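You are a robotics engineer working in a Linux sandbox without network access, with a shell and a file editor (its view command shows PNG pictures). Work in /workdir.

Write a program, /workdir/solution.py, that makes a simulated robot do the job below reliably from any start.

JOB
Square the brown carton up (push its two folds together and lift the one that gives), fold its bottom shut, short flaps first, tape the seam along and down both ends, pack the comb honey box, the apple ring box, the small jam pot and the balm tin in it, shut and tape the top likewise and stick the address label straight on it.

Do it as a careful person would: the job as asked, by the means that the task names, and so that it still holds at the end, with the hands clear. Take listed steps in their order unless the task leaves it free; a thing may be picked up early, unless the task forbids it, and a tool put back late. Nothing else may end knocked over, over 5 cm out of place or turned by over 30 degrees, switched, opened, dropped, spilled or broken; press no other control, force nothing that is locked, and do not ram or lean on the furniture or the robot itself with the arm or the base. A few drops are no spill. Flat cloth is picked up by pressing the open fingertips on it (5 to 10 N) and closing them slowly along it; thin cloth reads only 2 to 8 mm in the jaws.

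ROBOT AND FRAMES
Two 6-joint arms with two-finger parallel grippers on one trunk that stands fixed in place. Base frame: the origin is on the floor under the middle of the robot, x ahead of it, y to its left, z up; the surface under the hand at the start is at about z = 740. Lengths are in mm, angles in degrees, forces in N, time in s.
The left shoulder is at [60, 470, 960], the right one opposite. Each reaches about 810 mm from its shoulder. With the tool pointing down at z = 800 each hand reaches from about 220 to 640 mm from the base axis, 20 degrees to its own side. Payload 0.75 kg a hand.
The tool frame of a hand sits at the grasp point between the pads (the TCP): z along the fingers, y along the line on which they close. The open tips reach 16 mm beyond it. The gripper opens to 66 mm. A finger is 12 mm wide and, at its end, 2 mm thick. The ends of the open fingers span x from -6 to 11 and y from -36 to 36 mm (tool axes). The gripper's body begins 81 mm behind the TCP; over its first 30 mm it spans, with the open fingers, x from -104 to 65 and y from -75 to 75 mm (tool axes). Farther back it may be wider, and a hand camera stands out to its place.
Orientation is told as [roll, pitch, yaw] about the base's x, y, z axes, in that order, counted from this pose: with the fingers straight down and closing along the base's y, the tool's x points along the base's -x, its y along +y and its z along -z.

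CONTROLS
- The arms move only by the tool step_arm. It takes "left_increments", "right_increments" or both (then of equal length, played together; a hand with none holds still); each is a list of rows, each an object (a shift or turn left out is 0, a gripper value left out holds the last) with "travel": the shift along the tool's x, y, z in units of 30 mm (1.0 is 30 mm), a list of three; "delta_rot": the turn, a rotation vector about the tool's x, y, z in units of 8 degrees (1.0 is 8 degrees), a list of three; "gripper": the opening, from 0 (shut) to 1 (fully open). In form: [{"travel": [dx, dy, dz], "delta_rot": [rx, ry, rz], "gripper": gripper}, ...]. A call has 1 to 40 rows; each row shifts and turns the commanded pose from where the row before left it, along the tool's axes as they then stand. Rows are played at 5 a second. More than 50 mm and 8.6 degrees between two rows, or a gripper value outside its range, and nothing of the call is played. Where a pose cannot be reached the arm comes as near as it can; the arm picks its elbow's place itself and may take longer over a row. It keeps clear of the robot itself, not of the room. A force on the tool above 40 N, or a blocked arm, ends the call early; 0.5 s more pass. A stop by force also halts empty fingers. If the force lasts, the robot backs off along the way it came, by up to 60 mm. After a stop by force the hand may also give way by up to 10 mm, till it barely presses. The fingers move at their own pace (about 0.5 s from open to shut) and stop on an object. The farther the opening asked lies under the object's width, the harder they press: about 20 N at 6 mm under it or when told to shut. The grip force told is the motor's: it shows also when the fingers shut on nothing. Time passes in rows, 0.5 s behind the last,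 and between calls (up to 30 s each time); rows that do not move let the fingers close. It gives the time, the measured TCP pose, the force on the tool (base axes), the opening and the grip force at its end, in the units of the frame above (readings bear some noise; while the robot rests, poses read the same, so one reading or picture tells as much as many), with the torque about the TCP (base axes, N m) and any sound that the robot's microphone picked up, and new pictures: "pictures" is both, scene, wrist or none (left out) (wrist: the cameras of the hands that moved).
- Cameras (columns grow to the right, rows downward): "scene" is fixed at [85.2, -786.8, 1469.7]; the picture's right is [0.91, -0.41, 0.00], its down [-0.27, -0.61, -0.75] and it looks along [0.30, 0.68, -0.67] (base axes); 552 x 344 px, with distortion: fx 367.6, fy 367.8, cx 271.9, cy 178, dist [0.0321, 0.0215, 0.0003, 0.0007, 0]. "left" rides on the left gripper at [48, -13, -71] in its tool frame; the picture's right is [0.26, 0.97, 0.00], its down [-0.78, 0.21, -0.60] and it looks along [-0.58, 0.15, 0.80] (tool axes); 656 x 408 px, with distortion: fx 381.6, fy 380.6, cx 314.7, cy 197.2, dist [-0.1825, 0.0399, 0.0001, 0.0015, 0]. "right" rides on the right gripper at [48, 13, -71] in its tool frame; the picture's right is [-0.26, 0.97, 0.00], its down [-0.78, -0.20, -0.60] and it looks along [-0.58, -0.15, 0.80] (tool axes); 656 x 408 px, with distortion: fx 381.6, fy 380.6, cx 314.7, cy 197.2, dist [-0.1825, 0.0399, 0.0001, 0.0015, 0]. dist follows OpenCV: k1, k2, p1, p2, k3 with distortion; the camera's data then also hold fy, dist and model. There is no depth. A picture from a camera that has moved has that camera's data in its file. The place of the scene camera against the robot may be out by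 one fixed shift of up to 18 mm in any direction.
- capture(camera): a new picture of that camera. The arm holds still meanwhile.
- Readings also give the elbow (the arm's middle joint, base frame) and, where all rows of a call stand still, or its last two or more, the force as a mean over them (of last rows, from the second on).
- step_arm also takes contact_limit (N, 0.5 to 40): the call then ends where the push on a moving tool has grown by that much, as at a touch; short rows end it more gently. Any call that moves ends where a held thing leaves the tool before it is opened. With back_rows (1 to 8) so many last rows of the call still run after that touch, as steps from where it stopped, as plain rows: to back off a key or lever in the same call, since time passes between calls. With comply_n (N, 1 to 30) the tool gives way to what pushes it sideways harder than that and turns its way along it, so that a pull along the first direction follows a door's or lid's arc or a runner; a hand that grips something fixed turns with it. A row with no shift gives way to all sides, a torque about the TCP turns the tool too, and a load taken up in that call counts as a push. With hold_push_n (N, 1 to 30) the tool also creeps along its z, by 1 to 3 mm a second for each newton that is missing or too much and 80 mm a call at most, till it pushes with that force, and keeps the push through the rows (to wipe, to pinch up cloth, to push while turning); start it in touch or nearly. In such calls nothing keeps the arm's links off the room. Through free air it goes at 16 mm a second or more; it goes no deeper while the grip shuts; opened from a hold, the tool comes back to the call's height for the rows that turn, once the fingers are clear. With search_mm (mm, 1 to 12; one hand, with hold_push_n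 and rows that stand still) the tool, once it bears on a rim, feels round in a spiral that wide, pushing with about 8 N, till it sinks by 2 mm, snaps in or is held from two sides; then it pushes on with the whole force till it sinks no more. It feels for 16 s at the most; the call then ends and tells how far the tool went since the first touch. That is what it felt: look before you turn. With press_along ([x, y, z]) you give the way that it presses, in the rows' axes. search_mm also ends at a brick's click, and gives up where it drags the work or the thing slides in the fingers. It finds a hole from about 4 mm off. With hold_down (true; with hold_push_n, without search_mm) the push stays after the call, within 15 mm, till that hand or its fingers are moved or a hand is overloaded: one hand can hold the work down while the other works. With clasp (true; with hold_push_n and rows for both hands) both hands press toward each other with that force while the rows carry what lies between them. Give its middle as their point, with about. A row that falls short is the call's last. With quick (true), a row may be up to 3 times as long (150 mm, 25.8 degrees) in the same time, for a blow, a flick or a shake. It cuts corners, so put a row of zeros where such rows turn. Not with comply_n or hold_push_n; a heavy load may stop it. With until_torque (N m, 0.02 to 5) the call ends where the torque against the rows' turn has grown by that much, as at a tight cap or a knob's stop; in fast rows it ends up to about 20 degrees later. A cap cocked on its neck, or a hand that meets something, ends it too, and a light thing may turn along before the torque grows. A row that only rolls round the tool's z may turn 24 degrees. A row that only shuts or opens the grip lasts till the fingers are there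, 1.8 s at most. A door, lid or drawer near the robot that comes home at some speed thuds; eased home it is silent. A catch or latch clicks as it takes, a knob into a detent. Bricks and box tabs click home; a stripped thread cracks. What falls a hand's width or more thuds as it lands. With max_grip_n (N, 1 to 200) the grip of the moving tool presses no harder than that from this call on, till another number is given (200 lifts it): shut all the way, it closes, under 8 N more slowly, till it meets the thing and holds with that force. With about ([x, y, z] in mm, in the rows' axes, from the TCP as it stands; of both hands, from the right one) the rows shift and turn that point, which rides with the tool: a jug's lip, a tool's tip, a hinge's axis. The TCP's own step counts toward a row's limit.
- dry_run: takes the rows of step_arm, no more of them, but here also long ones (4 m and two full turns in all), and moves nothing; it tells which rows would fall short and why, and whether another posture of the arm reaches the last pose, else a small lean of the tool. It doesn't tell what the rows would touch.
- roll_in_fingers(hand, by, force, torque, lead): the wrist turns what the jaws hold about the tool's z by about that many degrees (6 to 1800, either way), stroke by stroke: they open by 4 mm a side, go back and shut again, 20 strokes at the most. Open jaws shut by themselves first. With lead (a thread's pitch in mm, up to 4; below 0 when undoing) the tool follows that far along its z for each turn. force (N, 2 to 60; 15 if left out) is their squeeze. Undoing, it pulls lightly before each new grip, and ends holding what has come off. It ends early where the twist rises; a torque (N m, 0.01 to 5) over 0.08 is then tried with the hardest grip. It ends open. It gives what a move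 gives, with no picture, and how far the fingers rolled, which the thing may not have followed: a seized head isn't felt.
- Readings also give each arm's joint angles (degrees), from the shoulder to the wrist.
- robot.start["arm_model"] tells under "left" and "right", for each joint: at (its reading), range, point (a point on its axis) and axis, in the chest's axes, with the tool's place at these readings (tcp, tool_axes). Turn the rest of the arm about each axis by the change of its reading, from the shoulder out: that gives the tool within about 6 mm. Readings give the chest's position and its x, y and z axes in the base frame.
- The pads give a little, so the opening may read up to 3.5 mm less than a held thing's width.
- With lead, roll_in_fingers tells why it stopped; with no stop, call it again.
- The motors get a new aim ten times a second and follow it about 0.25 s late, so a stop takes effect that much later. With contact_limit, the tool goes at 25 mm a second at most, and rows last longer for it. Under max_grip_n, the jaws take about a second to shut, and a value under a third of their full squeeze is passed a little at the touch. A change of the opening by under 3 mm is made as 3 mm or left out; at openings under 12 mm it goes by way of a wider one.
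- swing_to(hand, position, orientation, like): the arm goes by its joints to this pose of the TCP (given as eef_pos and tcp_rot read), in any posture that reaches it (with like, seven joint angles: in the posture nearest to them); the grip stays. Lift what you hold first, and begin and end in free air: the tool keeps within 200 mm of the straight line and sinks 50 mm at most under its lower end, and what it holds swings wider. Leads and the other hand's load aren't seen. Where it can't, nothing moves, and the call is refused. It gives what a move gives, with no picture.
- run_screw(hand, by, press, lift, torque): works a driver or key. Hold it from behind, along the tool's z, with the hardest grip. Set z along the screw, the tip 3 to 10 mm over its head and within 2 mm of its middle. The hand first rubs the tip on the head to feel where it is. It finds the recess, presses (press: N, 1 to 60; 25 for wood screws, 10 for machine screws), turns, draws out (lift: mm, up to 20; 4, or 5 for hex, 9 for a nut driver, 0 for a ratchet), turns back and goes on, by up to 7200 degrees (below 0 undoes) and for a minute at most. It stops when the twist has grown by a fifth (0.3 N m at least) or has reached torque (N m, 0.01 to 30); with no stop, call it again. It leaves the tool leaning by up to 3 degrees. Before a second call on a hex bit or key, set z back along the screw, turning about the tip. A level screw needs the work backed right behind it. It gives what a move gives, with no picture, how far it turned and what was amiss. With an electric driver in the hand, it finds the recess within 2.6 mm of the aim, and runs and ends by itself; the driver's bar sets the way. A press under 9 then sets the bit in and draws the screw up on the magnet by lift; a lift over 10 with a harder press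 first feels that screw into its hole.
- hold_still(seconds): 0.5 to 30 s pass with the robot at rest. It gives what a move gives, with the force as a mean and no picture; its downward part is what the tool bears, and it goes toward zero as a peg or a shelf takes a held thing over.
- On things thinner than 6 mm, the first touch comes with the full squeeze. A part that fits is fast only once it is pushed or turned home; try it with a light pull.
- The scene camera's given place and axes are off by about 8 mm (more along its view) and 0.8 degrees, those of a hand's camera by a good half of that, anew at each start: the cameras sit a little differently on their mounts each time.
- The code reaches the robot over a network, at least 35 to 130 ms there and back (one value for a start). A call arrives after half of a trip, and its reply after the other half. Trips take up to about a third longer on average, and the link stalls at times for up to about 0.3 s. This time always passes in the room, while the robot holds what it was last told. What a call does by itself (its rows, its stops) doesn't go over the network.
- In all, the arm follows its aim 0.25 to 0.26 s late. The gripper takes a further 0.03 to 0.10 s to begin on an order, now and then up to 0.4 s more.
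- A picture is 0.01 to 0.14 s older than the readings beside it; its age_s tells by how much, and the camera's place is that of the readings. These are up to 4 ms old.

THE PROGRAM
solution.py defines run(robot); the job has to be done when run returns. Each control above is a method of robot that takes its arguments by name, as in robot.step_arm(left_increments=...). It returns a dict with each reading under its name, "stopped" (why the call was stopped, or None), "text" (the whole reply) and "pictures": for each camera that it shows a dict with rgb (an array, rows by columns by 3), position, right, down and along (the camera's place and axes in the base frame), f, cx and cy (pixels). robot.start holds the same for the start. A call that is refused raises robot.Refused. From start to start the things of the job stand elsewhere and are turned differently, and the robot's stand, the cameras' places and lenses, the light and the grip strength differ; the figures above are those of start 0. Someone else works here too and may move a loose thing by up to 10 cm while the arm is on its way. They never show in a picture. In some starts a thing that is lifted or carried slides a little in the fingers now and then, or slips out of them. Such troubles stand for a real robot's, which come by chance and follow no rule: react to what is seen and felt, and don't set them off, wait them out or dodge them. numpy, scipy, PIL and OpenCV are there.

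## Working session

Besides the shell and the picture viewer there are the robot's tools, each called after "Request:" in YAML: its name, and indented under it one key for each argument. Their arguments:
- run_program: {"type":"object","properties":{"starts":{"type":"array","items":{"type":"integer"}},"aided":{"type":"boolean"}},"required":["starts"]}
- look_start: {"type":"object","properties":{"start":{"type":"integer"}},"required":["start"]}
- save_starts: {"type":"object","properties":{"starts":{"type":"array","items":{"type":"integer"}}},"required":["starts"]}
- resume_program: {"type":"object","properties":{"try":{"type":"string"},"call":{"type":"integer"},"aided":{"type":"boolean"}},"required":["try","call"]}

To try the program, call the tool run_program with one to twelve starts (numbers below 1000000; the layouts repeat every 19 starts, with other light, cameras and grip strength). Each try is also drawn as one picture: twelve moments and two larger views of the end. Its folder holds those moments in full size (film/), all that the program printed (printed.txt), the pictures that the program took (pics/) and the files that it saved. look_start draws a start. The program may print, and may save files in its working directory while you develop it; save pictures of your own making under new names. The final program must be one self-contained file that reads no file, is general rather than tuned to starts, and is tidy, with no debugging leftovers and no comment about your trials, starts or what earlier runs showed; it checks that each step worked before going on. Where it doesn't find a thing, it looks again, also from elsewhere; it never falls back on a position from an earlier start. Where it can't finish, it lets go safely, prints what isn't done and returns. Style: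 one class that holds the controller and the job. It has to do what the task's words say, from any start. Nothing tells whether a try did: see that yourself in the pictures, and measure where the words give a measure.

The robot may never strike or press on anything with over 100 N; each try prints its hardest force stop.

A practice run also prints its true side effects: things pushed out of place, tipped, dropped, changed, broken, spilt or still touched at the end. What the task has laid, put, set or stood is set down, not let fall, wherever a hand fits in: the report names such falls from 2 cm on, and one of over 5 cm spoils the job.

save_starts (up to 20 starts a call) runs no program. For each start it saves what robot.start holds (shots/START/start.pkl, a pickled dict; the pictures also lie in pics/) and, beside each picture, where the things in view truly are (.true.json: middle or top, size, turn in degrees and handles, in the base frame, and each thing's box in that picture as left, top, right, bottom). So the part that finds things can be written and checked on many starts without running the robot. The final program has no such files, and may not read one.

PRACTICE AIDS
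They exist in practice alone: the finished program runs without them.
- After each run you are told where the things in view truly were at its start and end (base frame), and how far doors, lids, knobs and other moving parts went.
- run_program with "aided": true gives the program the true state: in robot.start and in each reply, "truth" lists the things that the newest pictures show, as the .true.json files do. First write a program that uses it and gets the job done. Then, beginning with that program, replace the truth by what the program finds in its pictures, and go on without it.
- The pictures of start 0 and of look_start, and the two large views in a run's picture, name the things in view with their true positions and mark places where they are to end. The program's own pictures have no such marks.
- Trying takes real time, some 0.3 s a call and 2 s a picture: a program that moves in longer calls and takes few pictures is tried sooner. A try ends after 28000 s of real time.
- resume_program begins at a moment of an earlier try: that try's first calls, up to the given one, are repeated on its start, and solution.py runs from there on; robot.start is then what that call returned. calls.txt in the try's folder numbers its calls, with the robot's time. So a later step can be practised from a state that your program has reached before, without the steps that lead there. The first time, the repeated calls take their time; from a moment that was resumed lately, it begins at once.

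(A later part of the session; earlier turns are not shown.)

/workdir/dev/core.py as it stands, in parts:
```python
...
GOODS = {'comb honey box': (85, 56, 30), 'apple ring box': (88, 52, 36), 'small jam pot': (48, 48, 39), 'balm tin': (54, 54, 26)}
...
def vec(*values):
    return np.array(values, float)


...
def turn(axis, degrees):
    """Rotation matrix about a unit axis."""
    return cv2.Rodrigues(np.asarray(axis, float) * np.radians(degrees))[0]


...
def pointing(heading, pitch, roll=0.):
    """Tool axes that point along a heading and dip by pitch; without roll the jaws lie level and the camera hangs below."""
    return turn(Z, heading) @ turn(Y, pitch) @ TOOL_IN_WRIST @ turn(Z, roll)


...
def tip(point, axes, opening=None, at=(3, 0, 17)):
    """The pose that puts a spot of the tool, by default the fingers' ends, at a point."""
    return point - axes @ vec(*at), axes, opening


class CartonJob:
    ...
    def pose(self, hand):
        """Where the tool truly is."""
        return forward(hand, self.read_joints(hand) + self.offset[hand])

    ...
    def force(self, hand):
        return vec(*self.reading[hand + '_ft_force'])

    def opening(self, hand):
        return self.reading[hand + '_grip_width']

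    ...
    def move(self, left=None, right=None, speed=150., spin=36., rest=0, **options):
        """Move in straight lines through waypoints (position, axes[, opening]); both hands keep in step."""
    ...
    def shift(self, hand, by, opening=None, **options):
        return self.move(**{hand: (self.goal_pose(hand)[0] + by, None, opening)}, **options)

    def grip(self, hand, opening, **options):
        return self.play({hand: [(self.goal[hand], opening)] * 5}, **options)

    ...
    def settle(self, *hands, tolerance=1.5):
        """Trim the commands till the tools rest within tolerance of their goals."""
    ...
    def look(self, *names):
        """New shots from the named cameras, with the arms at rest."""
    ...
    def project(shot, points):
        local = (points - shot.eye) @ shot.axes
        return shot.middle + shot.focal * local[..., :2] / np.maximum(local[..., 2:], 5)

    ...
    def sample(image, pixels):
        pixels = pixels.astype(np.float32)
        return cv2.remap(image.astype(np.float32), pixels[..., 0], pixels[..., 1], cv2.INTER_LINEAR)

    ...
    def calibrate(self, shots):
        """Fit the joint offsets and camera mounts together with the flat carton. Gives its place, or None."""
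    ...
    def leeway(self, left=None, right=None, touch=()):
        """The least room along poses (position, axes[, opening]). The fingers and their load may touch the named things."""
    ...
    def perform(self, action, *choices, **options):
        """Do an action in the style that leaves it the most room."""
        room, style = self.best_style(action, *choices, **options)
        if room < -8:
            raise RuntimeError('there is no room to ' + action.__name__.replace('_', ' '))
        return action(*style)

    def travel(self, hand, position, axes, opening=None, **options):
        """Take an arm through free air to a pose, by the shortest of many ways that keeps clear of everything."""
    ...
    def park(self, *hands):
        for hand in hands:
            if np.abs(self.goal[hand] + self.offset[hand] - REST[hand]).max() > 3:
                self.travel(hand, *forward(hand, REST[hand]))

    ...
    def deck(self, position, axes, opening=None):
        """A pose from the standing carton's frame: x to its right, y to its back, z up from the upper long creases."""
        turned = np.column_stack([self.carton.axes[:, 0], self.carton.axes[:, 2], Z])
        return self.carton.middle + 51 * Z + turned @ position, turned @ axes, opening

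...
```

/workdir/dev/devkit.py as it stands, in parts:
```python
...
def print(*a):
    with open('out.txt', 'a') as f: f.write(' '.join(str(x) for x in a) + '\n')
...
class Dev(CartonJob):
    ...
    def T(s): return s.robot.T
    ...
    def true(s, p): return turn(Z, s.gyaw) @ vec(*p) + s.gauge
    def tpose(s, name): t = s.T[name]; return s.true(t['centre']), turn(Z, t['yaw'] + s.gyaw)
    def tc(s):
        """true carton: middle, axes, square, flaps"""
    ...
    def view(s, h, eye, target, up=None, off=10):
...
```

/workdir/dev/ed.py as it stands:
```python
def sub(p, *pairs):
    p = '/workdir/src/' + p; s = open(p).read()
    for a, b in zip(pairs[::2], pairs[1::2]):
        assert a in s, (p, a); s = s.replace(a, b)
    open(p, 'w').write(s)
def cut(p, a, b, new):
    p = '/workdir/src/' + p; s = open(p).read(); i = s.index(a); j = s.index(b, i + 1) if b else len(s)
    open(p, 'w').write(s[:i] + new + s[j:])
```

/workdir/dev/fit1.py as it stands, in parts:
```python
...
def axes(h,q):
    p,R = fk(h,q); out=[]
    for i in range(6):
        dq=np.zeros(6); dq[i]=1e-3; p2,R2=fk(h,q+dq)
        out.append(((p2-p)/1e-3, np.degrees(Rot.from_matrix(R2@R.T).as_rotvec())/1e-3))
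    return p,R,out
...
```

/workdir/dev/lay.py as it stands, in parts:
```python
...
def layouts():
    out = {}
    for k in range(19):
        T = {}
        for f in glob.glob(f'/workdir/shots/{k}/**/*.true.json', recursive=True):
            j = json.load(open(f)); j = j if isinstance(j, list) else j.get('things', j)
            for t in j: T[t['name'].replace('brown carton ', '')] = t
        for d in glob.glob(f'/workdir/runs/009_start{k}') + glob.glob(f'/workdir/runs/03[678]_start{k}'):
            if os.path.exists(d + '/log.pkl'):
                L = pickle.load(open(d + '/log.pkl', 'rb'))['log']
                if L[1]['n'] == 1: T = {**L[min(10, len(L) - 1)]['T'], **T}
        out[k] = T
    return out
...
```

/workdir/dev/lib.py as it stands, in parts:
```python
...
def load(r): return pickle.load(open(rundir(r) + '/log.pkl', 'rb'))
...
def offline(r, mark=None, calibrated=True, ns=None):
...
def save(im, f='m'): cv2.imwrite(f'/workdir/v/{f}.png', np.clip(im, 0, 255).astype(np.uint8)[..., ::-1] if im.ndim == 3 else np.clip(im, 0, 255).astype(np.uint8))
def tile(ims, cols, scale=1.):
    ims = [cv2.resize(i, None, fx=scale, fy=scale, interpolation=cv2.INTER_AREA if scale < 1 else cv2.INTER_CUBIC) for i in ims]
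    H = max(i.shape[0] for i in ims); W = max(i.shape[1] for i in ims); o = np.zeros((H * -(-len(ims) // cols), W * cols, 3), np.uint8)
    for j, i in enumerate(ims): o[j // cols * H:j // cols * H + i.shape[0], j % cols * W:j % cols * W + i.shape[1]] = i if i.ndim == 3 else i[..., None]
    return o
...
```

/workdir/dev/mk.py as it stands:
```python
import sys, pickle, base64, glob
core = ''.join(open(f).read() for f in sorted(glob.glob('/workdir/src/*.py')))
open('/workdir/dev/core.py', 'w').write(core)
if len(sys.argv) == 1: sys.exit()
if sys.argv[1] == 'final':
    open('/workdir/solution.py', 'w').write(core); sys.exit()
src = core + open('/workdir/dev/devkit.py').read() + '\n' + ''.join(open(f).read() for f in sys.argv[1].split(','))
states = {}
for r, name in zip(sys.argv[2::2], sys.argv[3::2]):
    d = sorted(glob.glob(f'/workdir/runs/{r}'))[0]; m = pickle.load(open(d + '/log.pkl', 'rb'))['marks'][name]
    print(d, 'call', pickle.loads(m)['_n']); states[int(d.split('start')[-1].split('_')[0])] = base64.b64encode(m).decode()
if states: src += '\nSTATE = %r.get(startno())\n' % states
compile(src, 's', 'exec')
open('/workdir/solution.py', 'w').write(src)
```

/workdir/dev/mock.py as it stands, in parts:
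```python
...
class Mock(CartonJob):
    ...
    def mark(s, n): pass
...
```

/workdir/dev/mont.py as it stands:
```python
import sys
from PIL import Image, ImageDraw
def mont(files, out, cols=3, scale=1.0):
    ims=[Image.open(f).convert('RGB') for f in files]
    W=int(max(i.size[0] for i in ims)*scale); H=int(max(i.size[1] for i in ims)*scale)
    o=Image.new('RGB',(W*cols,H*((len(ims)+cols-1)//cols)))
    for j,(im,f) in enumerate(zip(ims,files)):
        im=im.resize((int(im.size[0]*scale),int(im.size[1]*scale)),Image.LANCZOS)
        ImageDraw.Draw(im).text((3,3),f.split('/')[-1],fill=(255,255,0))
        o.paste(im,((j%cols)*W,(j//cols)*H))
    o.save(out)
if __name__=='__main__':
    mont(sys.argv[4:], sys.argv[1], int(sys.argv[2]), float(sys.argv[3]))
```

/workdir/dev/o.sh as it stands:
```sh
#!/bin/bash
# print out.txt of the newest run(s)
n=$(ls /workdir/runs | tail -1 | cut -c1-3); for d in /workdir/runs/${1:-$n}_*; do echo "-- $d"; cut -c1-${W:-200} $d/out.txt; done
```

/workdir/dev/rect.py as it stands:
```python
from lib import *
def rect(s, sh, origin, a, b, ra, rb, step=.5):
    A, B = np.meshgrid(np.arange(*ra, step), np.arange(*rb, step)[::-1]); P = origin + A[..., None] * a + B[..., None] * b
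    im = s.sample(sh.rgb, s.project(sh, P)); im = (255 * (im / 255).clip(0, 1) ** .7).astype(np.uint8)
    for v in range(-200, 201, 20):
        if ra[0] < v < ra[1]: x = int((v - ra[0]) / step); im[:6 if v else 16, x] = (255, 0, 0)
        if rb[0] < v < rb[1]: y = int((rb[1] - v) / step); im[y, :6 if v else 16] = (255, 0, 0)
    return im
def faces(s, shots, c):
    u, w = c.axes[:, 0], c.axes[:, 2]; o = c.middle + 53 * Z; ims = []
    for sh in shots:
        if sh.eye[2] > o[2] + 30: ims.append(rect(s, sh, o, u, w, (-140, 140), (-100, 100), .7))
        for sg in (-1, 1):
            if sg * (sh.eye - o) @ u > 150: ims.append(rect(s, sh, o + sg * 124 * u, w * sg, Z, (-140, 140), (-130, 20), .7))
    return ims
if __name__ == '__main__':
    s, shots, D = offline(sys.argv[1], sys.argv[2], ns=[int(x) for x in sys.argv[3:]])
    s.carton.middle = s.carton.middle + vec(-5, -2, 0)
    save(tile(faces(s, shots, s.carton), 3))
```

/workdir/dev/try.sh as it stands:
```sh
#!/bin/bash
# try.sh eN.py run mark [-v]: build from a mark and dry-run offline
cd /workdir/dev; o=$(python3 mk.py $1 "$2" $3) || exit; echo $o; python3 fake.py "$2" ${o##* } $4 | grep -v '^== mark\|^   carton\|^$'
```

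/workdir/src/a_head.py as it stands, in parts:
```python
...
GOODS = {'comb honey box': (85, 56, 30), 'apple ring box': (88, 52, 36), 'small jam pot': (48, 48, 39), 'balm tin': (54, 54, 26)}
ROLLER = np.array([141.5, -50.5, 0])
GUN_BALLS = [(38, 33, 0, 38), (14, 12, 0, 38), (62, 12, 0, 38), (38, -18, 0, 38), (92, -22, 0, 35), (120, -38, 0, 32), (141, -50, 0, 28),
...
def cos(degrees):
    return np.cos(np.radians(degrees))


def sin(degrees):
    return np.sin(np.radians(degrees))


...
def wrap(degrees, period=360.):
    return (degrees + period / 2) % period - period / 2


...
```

```bash
cd /workdir/dev; ./o.sh; cd ../runs/052*; ls *.jpg | tr '\n' ' '; python3 ../../dev/mont.py /workdir/v/a.png 2 1.2 $(ls c35[0-9]_*.jpg | head -4)
```

```text
-- /workdir/runs/052_start18
#349 859s L[333 201 1097] e[1 2 0] F[6 -6 2] g66 R[382 -354 1127] e[0 -1 2] F[3 1 -2] g66
   carton [ 378. -184.  792.] yaw -65.3 sq 89.0 flaps(f r b l) [[90, 90, 90, 90], [90, 90, 90, 90]]
#351 862s L[398 53 871] e[0 -3 2] F[-1 2 3] g66
#353 867s L[460 169 860] e[1 1 -1] F[4 -2 -4] g66
#355 872s L[477 57 914] e[1 -1 0] F[-6 9 0] g66
#358 881s R[587 -390 941] e[0 0 -2] F[-6 -1 1] g66
#360 884s L[331 200 1098] e[0 1 1] F[3 -3 0] g66 R[381 -350 1130] e[-1 2 6] F[7 3 4] g66
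   carton [ 378. -184.  792.] yaw -65.3 sq 89.0 flaps(f r b l) [[90, 90, 90, 90], [90, 90, 90, 90]]
== mark lab at call 360
c000_left.jpg c349_left.jpg c349_right.jpg c349_scene.jpg c351_left.jpg c353_left.jpg c355_left.jpg c358_right.jpg c360_left.jpg c360_right.jpg c360_scene.jpg 
```

View /workdir/v/a.png

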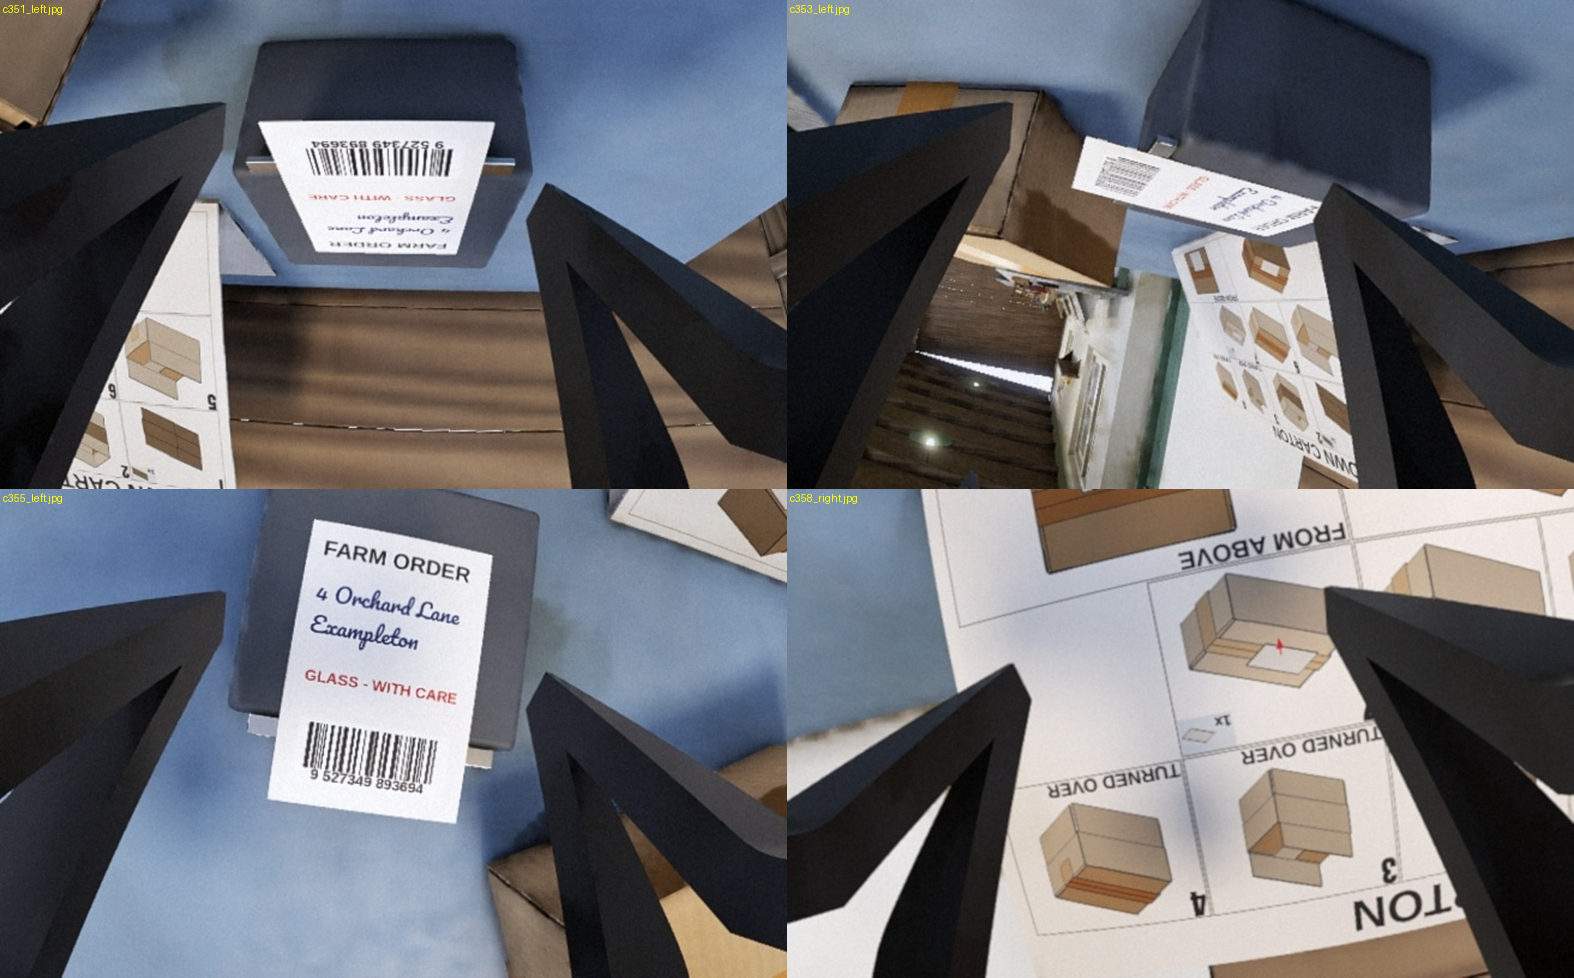

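```bash
cd /workdir/dev; cat > e30.py <<'EOF'
def label_grasp(s, back, up, opening, pitch, roll):
    x, y, yaw = s.label
    return tip(vec(x, y, 815 + up) - turn(Z, yaw) @ X * (45 + back), pointing(yaw, pitch, roll), opening)
def lab(s, tag=''):
    t = s.T['address label']; p, R = s.pose('left'); print('   ', tag, {k: v for k, v in t.items() if k not in ('name', 'box', 'size')}, 'in tool', (s.true(t['centre']) - p) @ R, s.opening('left'), s.reading['left_grasp_force'])
def exp(s):
    s.show = ''; s.quiet = False; p, R = s.tpose('address label'); s.label = p[0], p[1], s.T['address label']['yaw'] + s.gyaw + 90
    for roll in (90, -90): print(roll, [round(s.leeway([label_grasp(s, b, 0, 24, pitch, roll) for b in (50, 0)], None, ['address label', 'label feeder'])) for pitch in (8, 12, 16, 22, 30)])
    st = 14, -90
    s.view('right', vec(440, -170, 960), vec(430, 50, 815))
    s.travel('left', *label_grasp(s, 40, 10, 24, *st)); s.move(label_grasp(s, 25, 0, 24, *st), rest=1); s.settle('left'); s.move(label_grasp(s, 0, 0, 24, *st), speed=30, rest=1); s.look('left', 'right'); lab(s); s.mark('at')
    s.grip('left', 0); s.look('left', 'right'); lab(s); s.mark('pinched')
    for b, u in ((15, 2), (50, 8), (110, 25), (110, 100)):
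        s.move(label_grasp(s, b, u, 0, *st), speed=30); s.look('left', 'right', 'scene'); lab(s, b)
    s.mark('label')
EOF
./try.sh e30.py 052_start18 lab -v | cut -c1-150 | grep -v "centre"
```

```text
/workdir/runs/052_start18 call 360
90 [-23, -10, 3, 8, 17]
-90 [-23, -10, 4, 20, 23]
#361 887s R[441 -89 915] e[0 3 -8] F[7 3 4] g66
#362 888s R[441 -89 915] e[0 3 -8] F[7 3 4] g66
#363 895s L[395 53 817] e[-3 2 -12] F[3 -3 0] g24
#364 896s L[414 51 811] e[1 0 -9] F[3 -3 0] g24
#365 897s L[412 48 827] e[-1 -3 8] F[3 -3 0] g24
#366 899s L[414 51 811] e[1 0 -9] F[3 -3 0] g24
#367 900s L[412 48 827] e[-1 -3 8] F[3 -3 0] g24
#368 902s L[439 51 810] e[1 1 -9] F[3 -3 0] g24
#369 902s L[439 51 810] e[1 1 -9] F[3 -3 0] g24 R[441 -89 915] e[0 3 -8] F[7 3 4] g66
#370 904s L[439 51 810] e[1 1 -9] F[3 -3 0] g0
#371 905s L[439 51 810] e[1 1 -9] F[3 -3 0] g0 R[441 -89 915] e[0 3 -8] F[7 3 4] g66
#372 906s L[422 50 830] e[-1 0 8] F[3 -3 0] g0
#373 907s L[422 50 830] e[-1 0 8] F[3 -3 0] g0 R[441 -89 915] e[0 3 -8] F[7 3 4] g66
#374 909s L[387 50 835] e[-1 0 8] F[3 -3 0] g0
#375 910s L[387 50 835] e[-1 0 8] F[3 -3 0] g0 R[441 -89 915] e[0 3 -8] F[7 3 4] g66
#376 913s L[327 51 851] e[-1 1 7] F[3 -3 0] g0
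#377 913s L[327 51 851] e[-1 1 7] F[3 -3 0] g0 R[441 -89 915] e[0 3 -8] F[7 3 4] g66
#378 917s L[327 52 926] e[-1 2 7] F[3 -3 0] g0
#379 918s L[327 52 926] e[-1 2 7] F[3 -3 0] g0 R[441 -89 915] e[0 3 -8] F[7 3 4] g66
```

```bash
cd /workdir/dev; sed -i 's/st = 14, -90/st = 16, -90/' e30.py; ./try.sh e30.py 052_start18 lab | head -1
```

```text
/workdir/runs/052_start18 call 360
```

Request:
resume_program:
  try: "052_start18"
  call: 360
  aided: true

```text
start 18: the program ran to its end; ended at 919 s after 18 calls; force stops 0; side effects: parcel label is still touched; picture: runs/053_start18/film.png
truly, at the start (base frame, mm): brown carton middle [358.0, -195.0, 742.0], turned -90.0 degrees; comb honey box middle [299.0, 5.0, 755.0], turned -4.0 degrees; brown carton inside top [313.0, -195.0, 828.0], turned -90.0 degrees; apple ring box middle [407.0, 37.0, 758.0], turned -71.0 degrees; small jam pot middle [415.0, 214.0, 759.0], turned 76.0 degrees; balm tin middle [308.0, 152.0, 753.0], turned 162.0 degrees; address label middle [503.0, 50.0, 815.0], turned -90.0 degrees; label feeder middle [529.0, 50.0, 777.0], turned -90.0 degrees; brown carton left wall middle [358.0, -160.0, 749.0], turned to 2.0 degrees (shut 90.0, open 0.0); brown carton back wall middle [358.0, -365.0, 752.0], turned to 178.0 degrees (shut 90.0, open 0.0); brown carton left bottom flap middle [268.0, -160.0, 749.0], turned to 0.0 degrees (shut 90.0, open 0.0); brown carton front bottom flap middle [264.0, -195.0, 742.0], turned to 0.0 degrees (shut 90.0, open 0.0); brown carton back bottom flap middle [264.0, -365.0, 752.0], turned to 0.0 degrees (shut 90.0, open 0.0); brown carton left top flap middle [448.0, -160.0, 749.0], turned to 0.0 degrees (shut 90.0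, open 0.0); brown carton front top flap middle [452.0, -195.0, 742.0], turned to 0.0 degrees (shut 90.0, open 0.0); brown carton back top flap middle [452.0, -365.0, 752.0], turned to 0.0 degrees (shut 90.0, open 0.0)
truly, at the end (base frame, mm): brown carton middle [462.0, -146.0, 792.0], turned -65.0 degrees; address label middle [384.0, 54.0, 891.0], turned -90.0 degrees; brown carton front top flap middle [423.0, -164.0, 843.0], turned to 90.2 degrees (shut 90.0, open 0.0); brown carton left top flap middle [349.0, -110.0, 839.0], turned to 89.9 degrees (shut 90.0, open 0.0); brown carton back top flap middle [343.0, -198.0, 843.0], turned to 90.2 degrees (shut 90.0, open 0.0); brown carton left wall middle [331.0, -71.0, 792.0], turned to 91.0 degrees (shut 90.0, open 0.0); brown carton right top flap middle [417.0, -252.0, 839.0], turned to 89.9 degrees (shut 90.0, open 0.0); label feeder middle [529.0, 50.0, 777.0], turned -90.0 degrees; brown carton back wall middle [303.0, -216.0, 792.0], turned to 89.0 degrees (shut 90.0, open 0.0); leaflet middle [737.0, -300.0, 873.0], turned -90.0 degrees
truly, parts that move: brown carton left wall turns from 90 (shut) to 0 (open) degrees: 2 at the start, 2 to 91 on the way, 91 at the end; brown carton back wall turns from 90 (shut) to 0 (open) degrees: 178 at the start, 89 to 178 on the way, 89 at the end; brown carton left bottom flap turns from 90 (shut) to 0 (open) degrees: 0 at the start, 0 to 0 on the way, 0 at the end; brown carton front bottom flap turns from 90 (shut) to 0 (open) degrees: 0 at the start, 0 to 0 on the way, 0 at the end; brown carton back bottom flap turns from 90 (shut) to 0 (open) degrees: 0 at the start, 0 to 0 on the way, 0 at the end; brown carton left top flap turns from 90 (shut) to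 0 (open) degrees: 0 at the start, 0 to 89.9 on the way, 89.9 at the end; brown carton front top flap turns from 90 (shut) to 0 (open) degrees: 0 at the start, 0 to 90.2 on the way, 90.2 at the end; brown carton back top flap turns from 90 (shut) to 0 (open) degrees: 0 at the start, 0 to 90.2 on the way, 90.2 at the end
```

```bash
cd /workdir/dev; W=250 ./o.sh; cd ../runs/053*; python3 ../../dev/mont.py /workdir/v/a.png 4 .6 $(ls c3[67]*_right.jpg | tail -6) $(ls c3[67]*_left.jpg | tail -6)
```

```text
-- /workdir/runs/053_start18
90 [-23, -10, 2, 6, 15]
-90 [-23, -10, 4, 20, 23]
#361 888s R[442 -94 922] e[1 -2 -2] F[-10 -7 0] g66
#362 888s R[442 -94 922] e[1 -2 -1] F[-10 -7 0] g66
#363 896s L[398 50 828] e[0 -1 -2] F[0 0 4] g24
#364 897s L[415 50 818] e[2 0 -2] F[-3 6 4] g24
#365 898s L[414 50 817] e[0 0 -2] F[3 -9 -7] g24
#366 899s L[413 49 819] e[0 -1 -1] F[2 -4 -7] g24
#367 901s L[439 49 821] e[1 -1 2] F[-5 7 4] g24
#368 902s L[440 48 821] e[1 -2 1] F[-4 6 4] g24 R[443 -92 922] e[2 0 -1] F[-4 -2 2] g66
     {'centre': [503.0, 50.0, 815.0], 'yaw': -90.0, 'tilt': 0, 'foot_top_z': [814.0, 816.0], '_n': 368} in tool [  1.2 -10.7  59.5] 24.3 0.1
== mark at at call 368
#369 904s L[440 48 824] e[2 -2 4] F[-7 9 10] g0
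#370 905s L[440 48 824] e[2 -2 4] F[-7 8 9] g0 R[443 -92 922] e[2 0 -1] F[-3 -2 1] g66
     {'centre': [503.0, 50.0, 819.0], 'yaw': -90.0, 'tilt': 0, 'foot_top_z': [815.0, 823.0], '_n': 370} in tool [  0.5 -11.2  58.5] 0.4 31.4
== mark pinched at call 370
#371 906s L[423 49 824] e[0 -1 3] F[3 -6 -6] g0
#372 907s L[423 49 824] e[-1 -1 3] F[3 -7 -5] g0 R[443 -92 922] e[2 0 -2] F[-2 -2 1] g66
    15 {'centre': [483.0, 51.0, 830.0], 'yaw': -89.0, 'tilt': 28, 'foot_top_z': [813.0, 847.0], '_n': 372} in tool [  1.  -20.9  53.2] 0.1 29.5
#373 910s L[390 50 826] e[1 -1 -1] F[5 -9 -7] g0
#374 910s L[389 50 828] e[1 -1 0] F[5 -9 -6] g0 R[443 -92 922] e[2 0 -2] F[-2 -3 1] g66
    50 {'centre': [453.0, 51.0, 821.0], 'yaw': -89.0, 'tilt': 2, 'foot_top_z': [815.0, 827.0], '_n': 374} in tool [  1.7 -10.5  59.7] 0.1 30.2
#375 914s L[328 51 843] e[0 0 -2] F[2 -6 -5] g0
#376 914s L[328 51 843] e[0 0 -2] F[1 -6 -6] g0 R[443 -92 922] e[2 1 -2] F[-2 -2 1] g66
    110 {'centre': [385.0, 52.0, 816.0], 'yaw': -89.0, 'tilt': 32, 'foot_top_z': [789.0, 843.0], '_n': 376} in tool [ 1.4 10.9 58.9] 0.1 30.2
#377 918s L[327 52 917] e[-2 2 -2] F[1 -1 -6] g0
#378 919s L[327 52 918] e[-2 2 -2] F[2 -3 -6] g0 R[443 -92 921] e[2 1 -2] F[-2 -2 1] g66
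    110 {'centre': [384.0, 54.0, 891.0], 'yaw': -90.0, 'tilt': 31, 'foot_top_z': [864.0, 918.0], '_n': 378} in tool [ 0.8 10.6 59.6] 0.1 30.0
== mark label at call 378
```

View /workdir/v/a.png

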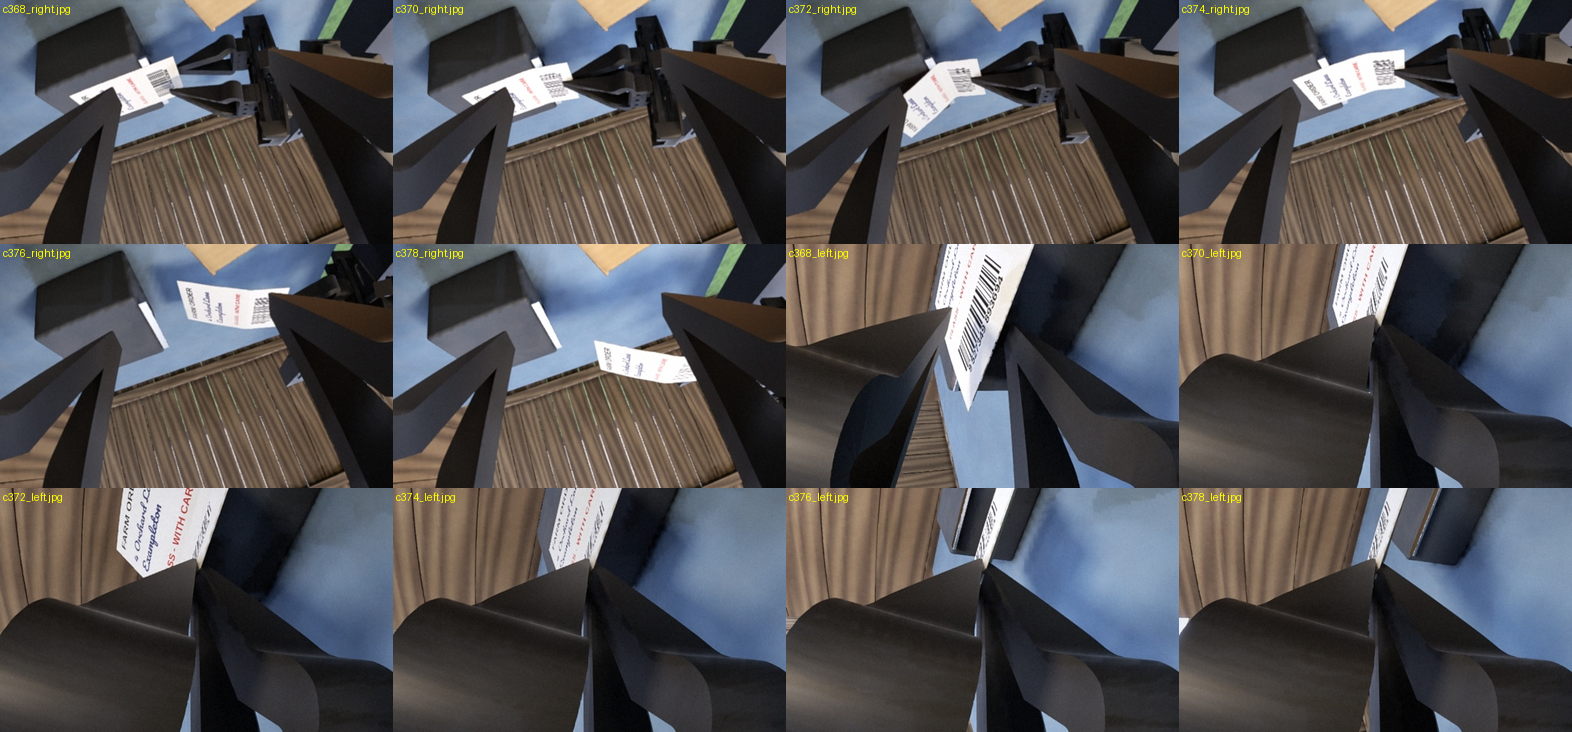

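```bash
cd /workdir/dev; cat > z.py <<'EOF'
from rect import *
best=[]
for r in ('052_start18','009_start0','009_start5','037_start18'):
    s,shots,D=offline(r)
    for sh in shots:
        t=sh.T.get('leaflet')
        if t is None or sh.name=='scene': continue
        o=vec(*t['centre']); R=turn(Z,t['yaw'])@turn(X,-33); P=o+np.array([(a,-20,b) for a in (0,100,200) for b in (-150,-75,0)])@R.T
        v=s.sample(sh.seen,s.project(sh,P)[None]).mean()*((P[4]-sh.eye)@sh.axes[:,2]>0); best.append((v/np.linalg.norm(P[4]-sh.eye),r,sh.n,rect(s,sh,o+R@vec(0,-20,0),R[:,0],R[:,2],(-230,230),(-190,170),.6)))
best.sort(key=lambda b:-b[0]); print([b[:3] for b in best[:4]]); save(tile([b[3] for b in best[:2]],2))
EOF
python3 z.py
```

```text
[(np.float64(0.0020770369858412667), '037_start18', 65), (np.float64(0.0019505948652081702), '052_start18', 358), (np.float64(0.001619500307751648), '037_start18', 9), (np.float64(0.001548076886095986), '052_start18', 360)]
```

View /workdir/v/m.png

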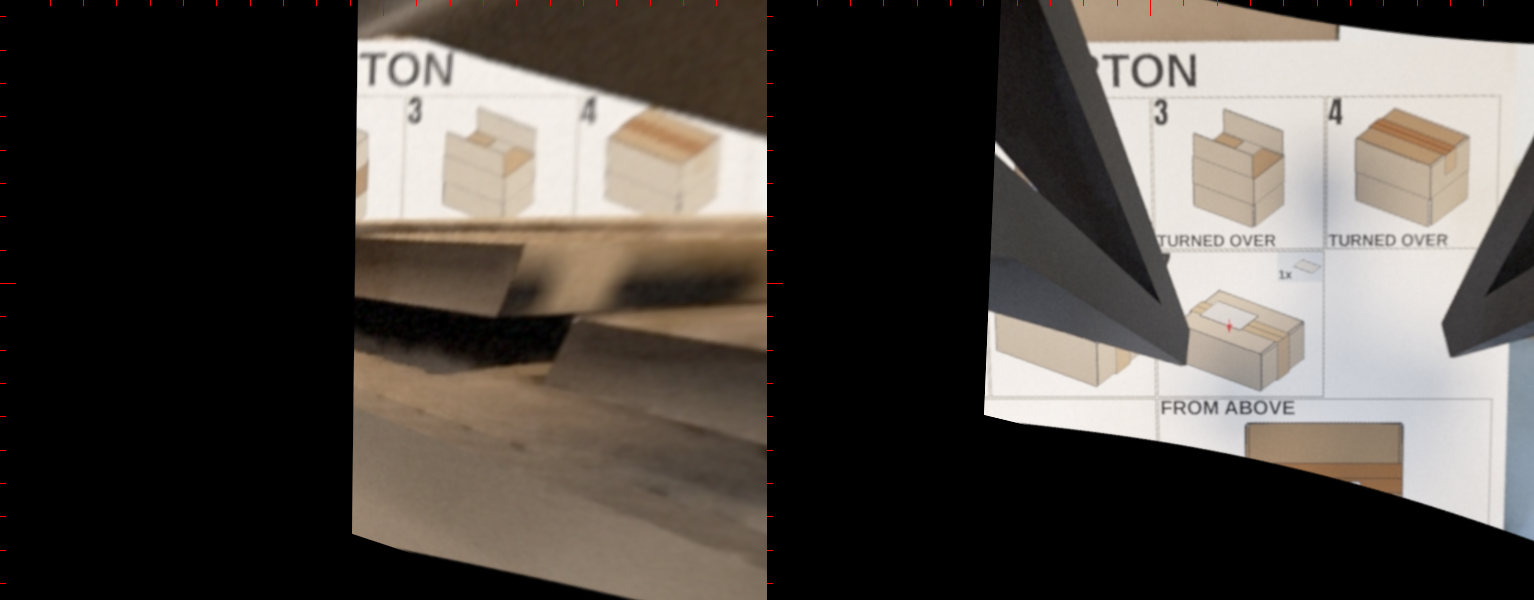

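```bash
cd /workdir/dev; cat > ../src/l_label.py <<'EOF'

    # ---------------------------------------------------------------- labelling

    def take_label(self, pitch, roll):
        """Pinch the end of the label that overhangs its feeder, and draw it off."""
        x, y, heading = self.label

        def at(back, up, opening):
            return tip(vec(x, y, LABEL_TOP + up) - turn(Z, heading) @ X * (LABEL[0] / 2 - 12 + back), pointing(heading, pitch, roll), opening)

        self.travel('left', *at(40, 10, 24))
        self.move(at(25, 0, 24), rest=1)
        self.settle('left')
        self.move(at(0, -1, 24), speed=30, rest=1)
        self.grip('left', 0)
        self.move([at(12, 2, 0), at(40, 15, 0), at(60, 130, 0)], speed=50)

    def lay_label(self, roll, heading, pitch, flip):
        """Lay the label along the far flap, its free end first; pin it with the right hand, let go and rub it down."""
        def left(slope, back=0, up=0, opening=0):
            reach = LABEL[0] - 12
            return self.deck(*tip(vec(LABEL[0] / 2 - reach * cos(slope) - back, 44, 5 + reach * sin(slope) + up), pointing(0, 24, roll), opening))

        def right(along, up, opening=44):
            return self.deck(*tip(vec(along, 44, 3 + up), pointing(180, pitch, flip) if not heading else turn(Z, heading) @ pointing(180, pitch, flip), opening, (3 + 5 * cos(flip), 0, 17)))

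        self.travel('left', *left(36, 0, 45))
        self.move(left(36, 0, 12), rest=1)
        self.settle('left', tolerance=1)
        self.probe()
        self.move([left(slope) for slope in (36, 27, 18)], speed=30)
        self.probe()
        self.move([left(slope) for slope in (9, 0)], speed=30)
        self.probe()
        self.travel('right', *right(38, 50))
        self.move(right=[right(38, 12), right(38, -7), right(38, 12), right(3, 12), right(3, -7)], speed=40)
        self.probe()
        self.move([left(0, 0, 4, 10), left(0, 25, 5, 10), left(0, 60, 50, 10)], speed=25)
        self.probe()
        self.move(right=[right(-45, -7), right(-45, 20)], speed=40)
        self.probe()
        self.shift('right', 60 * Z)
EOF
python3 - <<'EOF'
from ed import *
sub('a_head.py', "ROLLER = ", "LABEL, LABEL_TOP = (114., 76.), 815.\nROLLER = ")
EOF
cat > e31.py <<'EOF'
def lab(s, tag=''):
    t = s.T['address label']; m, R = s.tc()[:2]; u = R[:, 0] * -np.sign(R[1, 0]); D = np.column_stack([u, np.cross(Z, u), Z])
    print('   ', s.robot.n, t['_n'], 'label', (s.true(t['centre']) - m - 51 * Z) @ D, 'yaw', round(wrap(t['yaw'] + s.gyaw + 90 - np.degrees(np.arctan2(u[1], u[0])), 180), 1), 'tilt', t['tilt'], t['foot_top_z'], 'carton', m.round(), 'F', s.force('left').round(), s.force('right').round())
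def probe(s):
    if not s.rehearsal: s.look('left', 'right', 'scene'); lab(s)
Dev.probe = probe
def exp(s):
    s.show = ''; s.quiet = True; s.things.pop('address label'); s.load['left'] = [(3, 0, 45, 25), (3, 0, 85, 30)]; s.park('right')
    s.perform(s.lay_label, (-90,), (0, 20, -20, 40, -40), (70, 55, 80), (0, 180)); s.load['left'] = []; s.park('left', 'right'); s.probe(); s.mark('done')
    s.view('right', vec(380, -230, 1020), vec(420, -165, 846))
EOF
./try.sh e31.py 053_start18 label | cut -c1-150
```

```text
/workdir/runs/053_start18 call 378
  lay_label room -23 [-90, 0, 55, 0] 0.4s
Traceback (most recent call last):
  File "/workdir/solution.py", line 1358, in run
    try: exp(s)
         ~~~^^^
  File "/workdir/solution.py", line 1401, in exp
    s.perform(s.lay_label, (-90,), (0, 20, -20, 40, -40), (70, 55, 80), (0, 180)); s.load['left'] = []; s.park('left', 'right'); s.probe(); s.mark('do
    ~~~~~~~~~^^^^^^^^^^^^^^^^^^^^^^^^^^^^^^^^^^^^^^^^^^^^^^^^^^^^^^^^^^^^^^^^^^^^
  File "/workdir/solution.py", line 724, in perform
    raise RuntimeError('there is no room to ' + action.__name__.replace('_', ' '))
RuntimeError: there is no room to lay label
```

```bash
cd /workdir/dev; python3 - <<'EOF'
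from ed import *
sub('l_label.py', "        self.move(left(36, 0, 12), rest=1)\n", "        self.load['left'] = []\n        self.move(left(36, 0, 12), rest=1)\n",
"pointing(180, pitch, flip) if not heading else turn(Z, heading) @ pointing(180, pitch, flip)", "pointing(180 + heading, pitch, flip)")
EOF
./try.sh e31.py 053_start18 label | cut -c1-150 | head -4
```

```text
/workdir/runs/053_start18 call 378
  lay_label room -3 [-90, 0, 55, 0] 0.3s
    386 -1 label [-214.1  100.    47.7] yaw 65.1 tilt 31 [864.0, 918.0] carton [ 379. -186.  792.] F [ 2. -3. -6.] [-2. -2.  1.]
    388 -1 label [-214.1  100.    47.7] yaw 65.1 tilt 31 [864.0, 918.0] carton [ 379. -186.  792.] F [ 2. -3. -6.] [-2. -2.  1.]
```

Request:
resume_program:
  try: "053_start18"
  call: 378
  aided: true

```text
start 18: the program ran to its end; ended at 979 s after 24 calls; force stops 0; side effects: none; picture: runs/054_start18/film.png
truly, at the start (base frame, mm): brown carton middle [358.0, -195.0, 742.0], turned -90.0 degrees; comb honey box middle [299.0, 5.0, 755.0], turned -4.0 degrees; brown carton inside top [313.0, -195.0, 828.0], turned -90.0 degrees; apple ring box middle [407.0, 37.0, 758.0], turned -71.0 degrees; small jam pot middle [415.0, 214.0, 759.0], turned 76.0 degrees; balm tin middle [308.0, 152.0, 753.0], turned 162.0 degrees; address label middle [503.0, 50.0, 815.0], turned -90.0 degrees; label feeder middle [529.0, 50.0, 777.0], turned -90.0 degrees; brown carton left wall middle [358.0, -160.0, 749.0], turned to 2.0 degrees (shut 90.0, open 0.0); brown carton back wall middle [358.0, -365.0, 752.0], turned to 178.0 degrees (shut 90.0, open 0.0); brown carton left bottom flap middle [268.0, -160.0, 749.0], turned to 0.0 degrees (shut 90.0, open 0.0); brown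 carton front bottom flap middle [264.0, -195.0, 742.0], turned to 0.0 degrees (shut 90.0, open 0.0); brown carton back bottom flap middle [264.0, -365.0, 752.0], turned to 0.0 degrees (shut 90.0, open 0.0); brown carton left top flap middle [448.0, -160.0, 749.0], turned to 0.0 degrees (shut 90.0, open 0.0); brown carton front top flap middle [452.0, -195.0, 742.0], turned to 0.0 degrees (shut 90.0, open 0.0); brown carton back top flap middle [452.0, -365.0, 752.0], turned to 0.0 degrees (shut 90.0, open 0.0)
truly, at the end (base frame, mm): brown carton middle [445.0, -106.0, 792.0], turned -64.0 degrees; address label middle [406.0, -120.0, 846.0], turned -154.0 degrees; brown carton right top flap middle [401.0, -213.0, 839.0], turned to 89.9 degrees (shut 90.0, open 0.0); brown carton front top flap middle [406.0, -125.0, 843.0], turned to 90.2 degrees (shut 90.0, open 0.0); brown carton back top flap middle [326.0, -160.0, 843.0], turned to 90.2 degrees (shut 90.0, open 0.0); brown carton right wall middle [419.0, -252.0, 792.0], turned to 91.0 degrees (shut 90.0, open 0.0); brown carton left top flap middle [331.0, -72.0, 839.0], turned to 89.9 degrees (shut 90.0, open 0.0); brown carton back wall middle [287.0, -178.0, 792.0], turned to 89.0 degrees (shut 90.0, open 0.0); brown carton left wall middle [313.0, -32.0, 792.0], turned to 91.0 degrees (shut 90.0, open 0.0); label feeder middle [529.0, 50.0, 777.0], turned -90.0 degrees; leaflet middle [737.0, -300.0, 873.0], turned -90.0 degrees
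truly, parts that move: brown carton left wall turns from 90 (shut) to 0 (open) degrees: 2 at the start, 2 to 91 on the way, 91 at the end; brown carton back wall turns from 90 (shut) to 0 (open) degrees: 178 at the start, 89 to 178 on the way, 89 at the end; brown carton left bottom flap turns from 90 (shut) to 0 (open) degrees: 0 at the start, 0 to 0 on the way, 0 at the end; brown carton front bottom flap turns from 90 (shut) to 0 (open) degrees: 0 at the start, 0 to 0 on the way, 0 at the end; brown carton back bottom flap turns from 90 (shut) to 0 (open) degrees: 0 at the start, 0 to 0 on the way, 0 at the end; brown carton left top flap turns from 90 (shut) to 0 (open) degrees: 0 at the start, 0 to 89.9 on the way, 89.9 at the end; brown carton front top flap turns from 90 (shut) to 0 (open) degrees: 0 at the start, 0 to 90.2 on the way, 90.2 at the end; brown carton back top flap turns from 90 (shut) to 0 (open) degrees: 0 at the start, 0 to 90.2 on the way, 90.2 at the end
```

```bash
cd /workdir/dev; W=250 ./o.sh; cd ../runs/054*; python3 - <<'EOF'
import glob
from PIL import Image
S=[Image.open(f).crop((170,60,380,230)).resize((420,340),Image.LANCZOS) for f in sorted(glob.glob('c[34]*_scene.jpg'))[-7:]]+[Image.open(sorted(glob.glob('c[34]*_right.jpg'))[-1]).resize((420,261))]
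o=Image.new('RGB',(1680,680)); [o.paste(i,(420*(k%4),340*(k//4))) for k,i in enumerate(S)]; o.save('/workdir/v/a.png')
EOF
```

```text
-- /workdir/runs/054_start18
  lay_label room -3 [-90, 0, 55, 0] 0.3s
#385 938s L[404 -127 927] e[1 0 0] F[-4 6 3] g0 R[380 -356 1126] e[-2 -3 1] F[4 1 1] g66
    385 385 label [ 9.  45.8 50. ] yaw 0.1 tilt 38 [861.0, 926.0] carton [ 378. -184.  792.] F [-4.  6.  3.] [4. 1. 1.]
#387 942s L[397 -114 884] e[0 0 -2] F[1 -1 3] g0 R[380 -356 1126] e[-3 -3 2] F[3 2 2] g66
    387 387 label [ 1.9 44.7 21. ] yaw 0.1 tilt 21 [845.0, 884.0] carton [ 378. -184.  792.] F [ 1. -1.  3.] [3. 2. 2.]
#389 945s L[396 -110 861] e[0 0 6] F[-1 3 8] g0 R[380 -356 1126] e[-3 -3 2] F[4 1 2] g66
    389 389 label [-1.3 44.9  9. ] yaw 0.0 tilt 0 [845.0, 860.0] carton [ 378. -184.  792.] F [-1.  3.  8.] [4. 1. 2.]
#392 954s L[397 -109 860] e[1 0 5] F[-2 3 8] g0 R[422 -170 863] e[1 1 5] F[1 -3 12] g44
    392 392 label [-1.4 44.5  8.9] yaw 0.0 tilt 0 [845.0, 860.0] carton [ 379. -184.  792.] F [-2.  3.  8.] [ 1. -3. 12.]
#394 960s L[372 -54 903] e[1 0 -2] F[5 -7 -5] g10 R[422 -169 863] e[1 2 5] F[0 -4 13] g44
    394 394 label [-2.3 44.9  3. ] yaw -0.2 tilt 0 [844.0, 847.0] carton [ 379. -183.  792.] F [ 5. -7. -5.] [ 0. -4. 13.]
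#396 964s L[372 -54 904] e[1 1 0] F[4 -6 -4] g10 R[401 -128 884] e[1 0 0] F[-2 0 -6] g44
    396 396 label [-2.7 45.7  3. ] yaw 0.3 tilt 0 [845.0, 847.0] carton [ 362. -145.  792.] F [ 4. -6. -4.] [-2.  0. -6.]
#400 976s L[332 198 1097] e[1 0 0] F[5 -6 3] g10 R[382 -354 1126] e[0 -1 1] F[8 3 3] g44
    400 400 label [-2.7 45.7  3. ] yaw 0.3 tilt 0 [845.0, 847.0] carton [ 362. -145.  792.] F [ 5. -6.  3.] [8. 3. 3.]
== mark done at call 400
#402 979s R[411 -199 945] e[0 1 0] F[-9 -5 -1] g66
```

View /workdir/v/a.png

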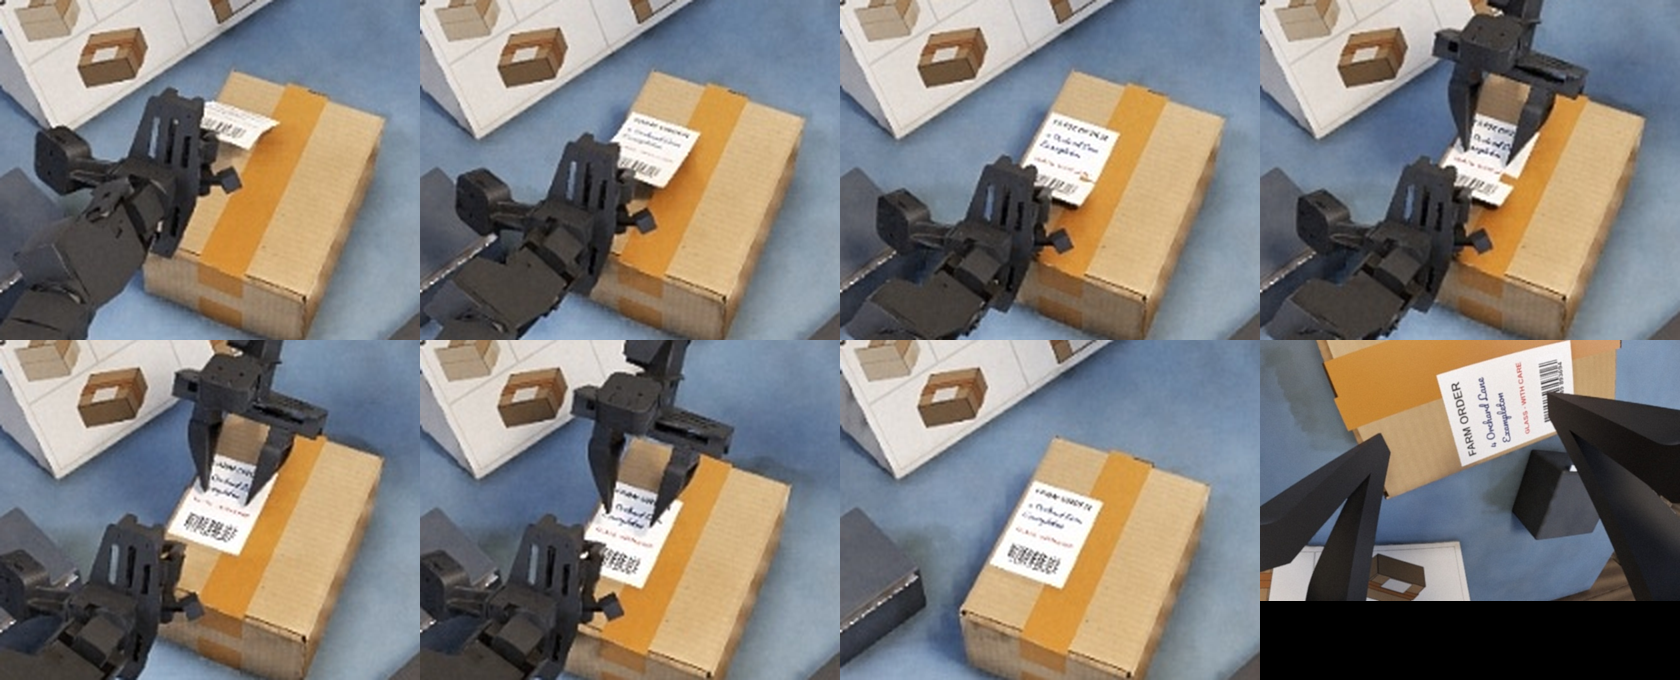

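```bash
cd /workdir/dev; python3 - <<'EOF'
from ed import *
cut('l_label.py', "        self.travel('left', *left(36, 0, 45))", None, '''        def dabs(alongs, opening):
            return [right(along, up, opening) for along in alongs for up in (12, -6, -6, 12)]

        self.travel('left', *left(36, 0, 45))
        self.load['left'] = []
        self.move(left(36, 0, 12), rest=1)
        self.settle('left', tolerance=1)
        self.move([left(slope) for slope in (36, 27, 18, 9, 2)], speed=30)
        self.travel('right', *right(42, 50))
        self.move(right=dabs((42, 4), 44)[:-1], speed=40)
        self.move([left(2, 0, 4, 10), left(2, 25, 5, 10), left(2, 70, 60, 10)], speed=30)
        self.move(right=[right(4, 12)] + dabs((-28, -47), 58) + dabs((-40, 0, 40), 16) + dabs((48, 26, -4), 58) + [right(0, 70)], speed=45)
''')
sub('l_label.py', 'pointing(0, 24, roll)', 'pointing(0, 27, roll)')
EOF
python3 mk.py; cat > z.py <<'EOF'
from lib import *
def patch(s,sh,c,z,r=80,step=.8):
    a=np.arange(r,-r,-step); g=np.stack(np.meshgrid(c[0]+a,c[1]+a,[z],indexing='ij'),axis=-1)[:,:,0]
    px=s.project(sh,g); return s.sample(sh.rgb,px).clip(0,255).astype(np.uint8), s.sample(sh.seen,px)[60:140,60:140].mean()*((g[100,100]-sh.eye)@sh.axes[:,2]>50)
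ims=[]
for k in (0,1,3,4,7,8):
    s,shots,D=offline(f'009_start{k}'); s.calibrate(shots); T=shots[-1].T
    for n in list(GOODS):
        t=T[n]; o=[(patch(s,sh,t['centre'],t['foot_top_z'][1]),sh) for sh in shots]; o.sort(key=lambda x:-(x[0][1]>.97)/np.linalg.norm(x[1].eye-t['centre']))
        ims+=[x[0][0] for x in o[:2]]
save(tile(ims,8))
EOF
python3 z.py
```

```text
Traceback (most recent call last):
  File "/workdir/dev/z.py", line 9, in <module>
    t=T[n]; o=[(patch(s,sh,t['centre'],t['foot_top_z'][1]),sh) for sh in shots]; o.sort(key=lambda x:-(x[0][1]>.97)/np.linalg.norm(x[1].eye-t['centre']))
                                                                                 ~~~~~~^^^^^^^^^^^^^^^^^^^^^^^^^^^^^^^^^^^^^^^^^^^^^^^^^^^^^^^^^^^^^^^^^^
  File "/workdir/dev/z.py", line 9, in <lambda>
    t=T[n]; o=[(patch(s,sh,t['centre'],t['foot_top_z'][1]),sh) for sh in shots]; o.sort(key=lambda x:-(x[0][1]>.97)/np.linalg.norm(x[1].eye-t['centre']))
                                                                                                     ^^^^^^^^^^^^^^
TypeError: The numpy boolean negative, the `-` operator, is not supported, use the `~` operator or the logical_not function instead.
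```

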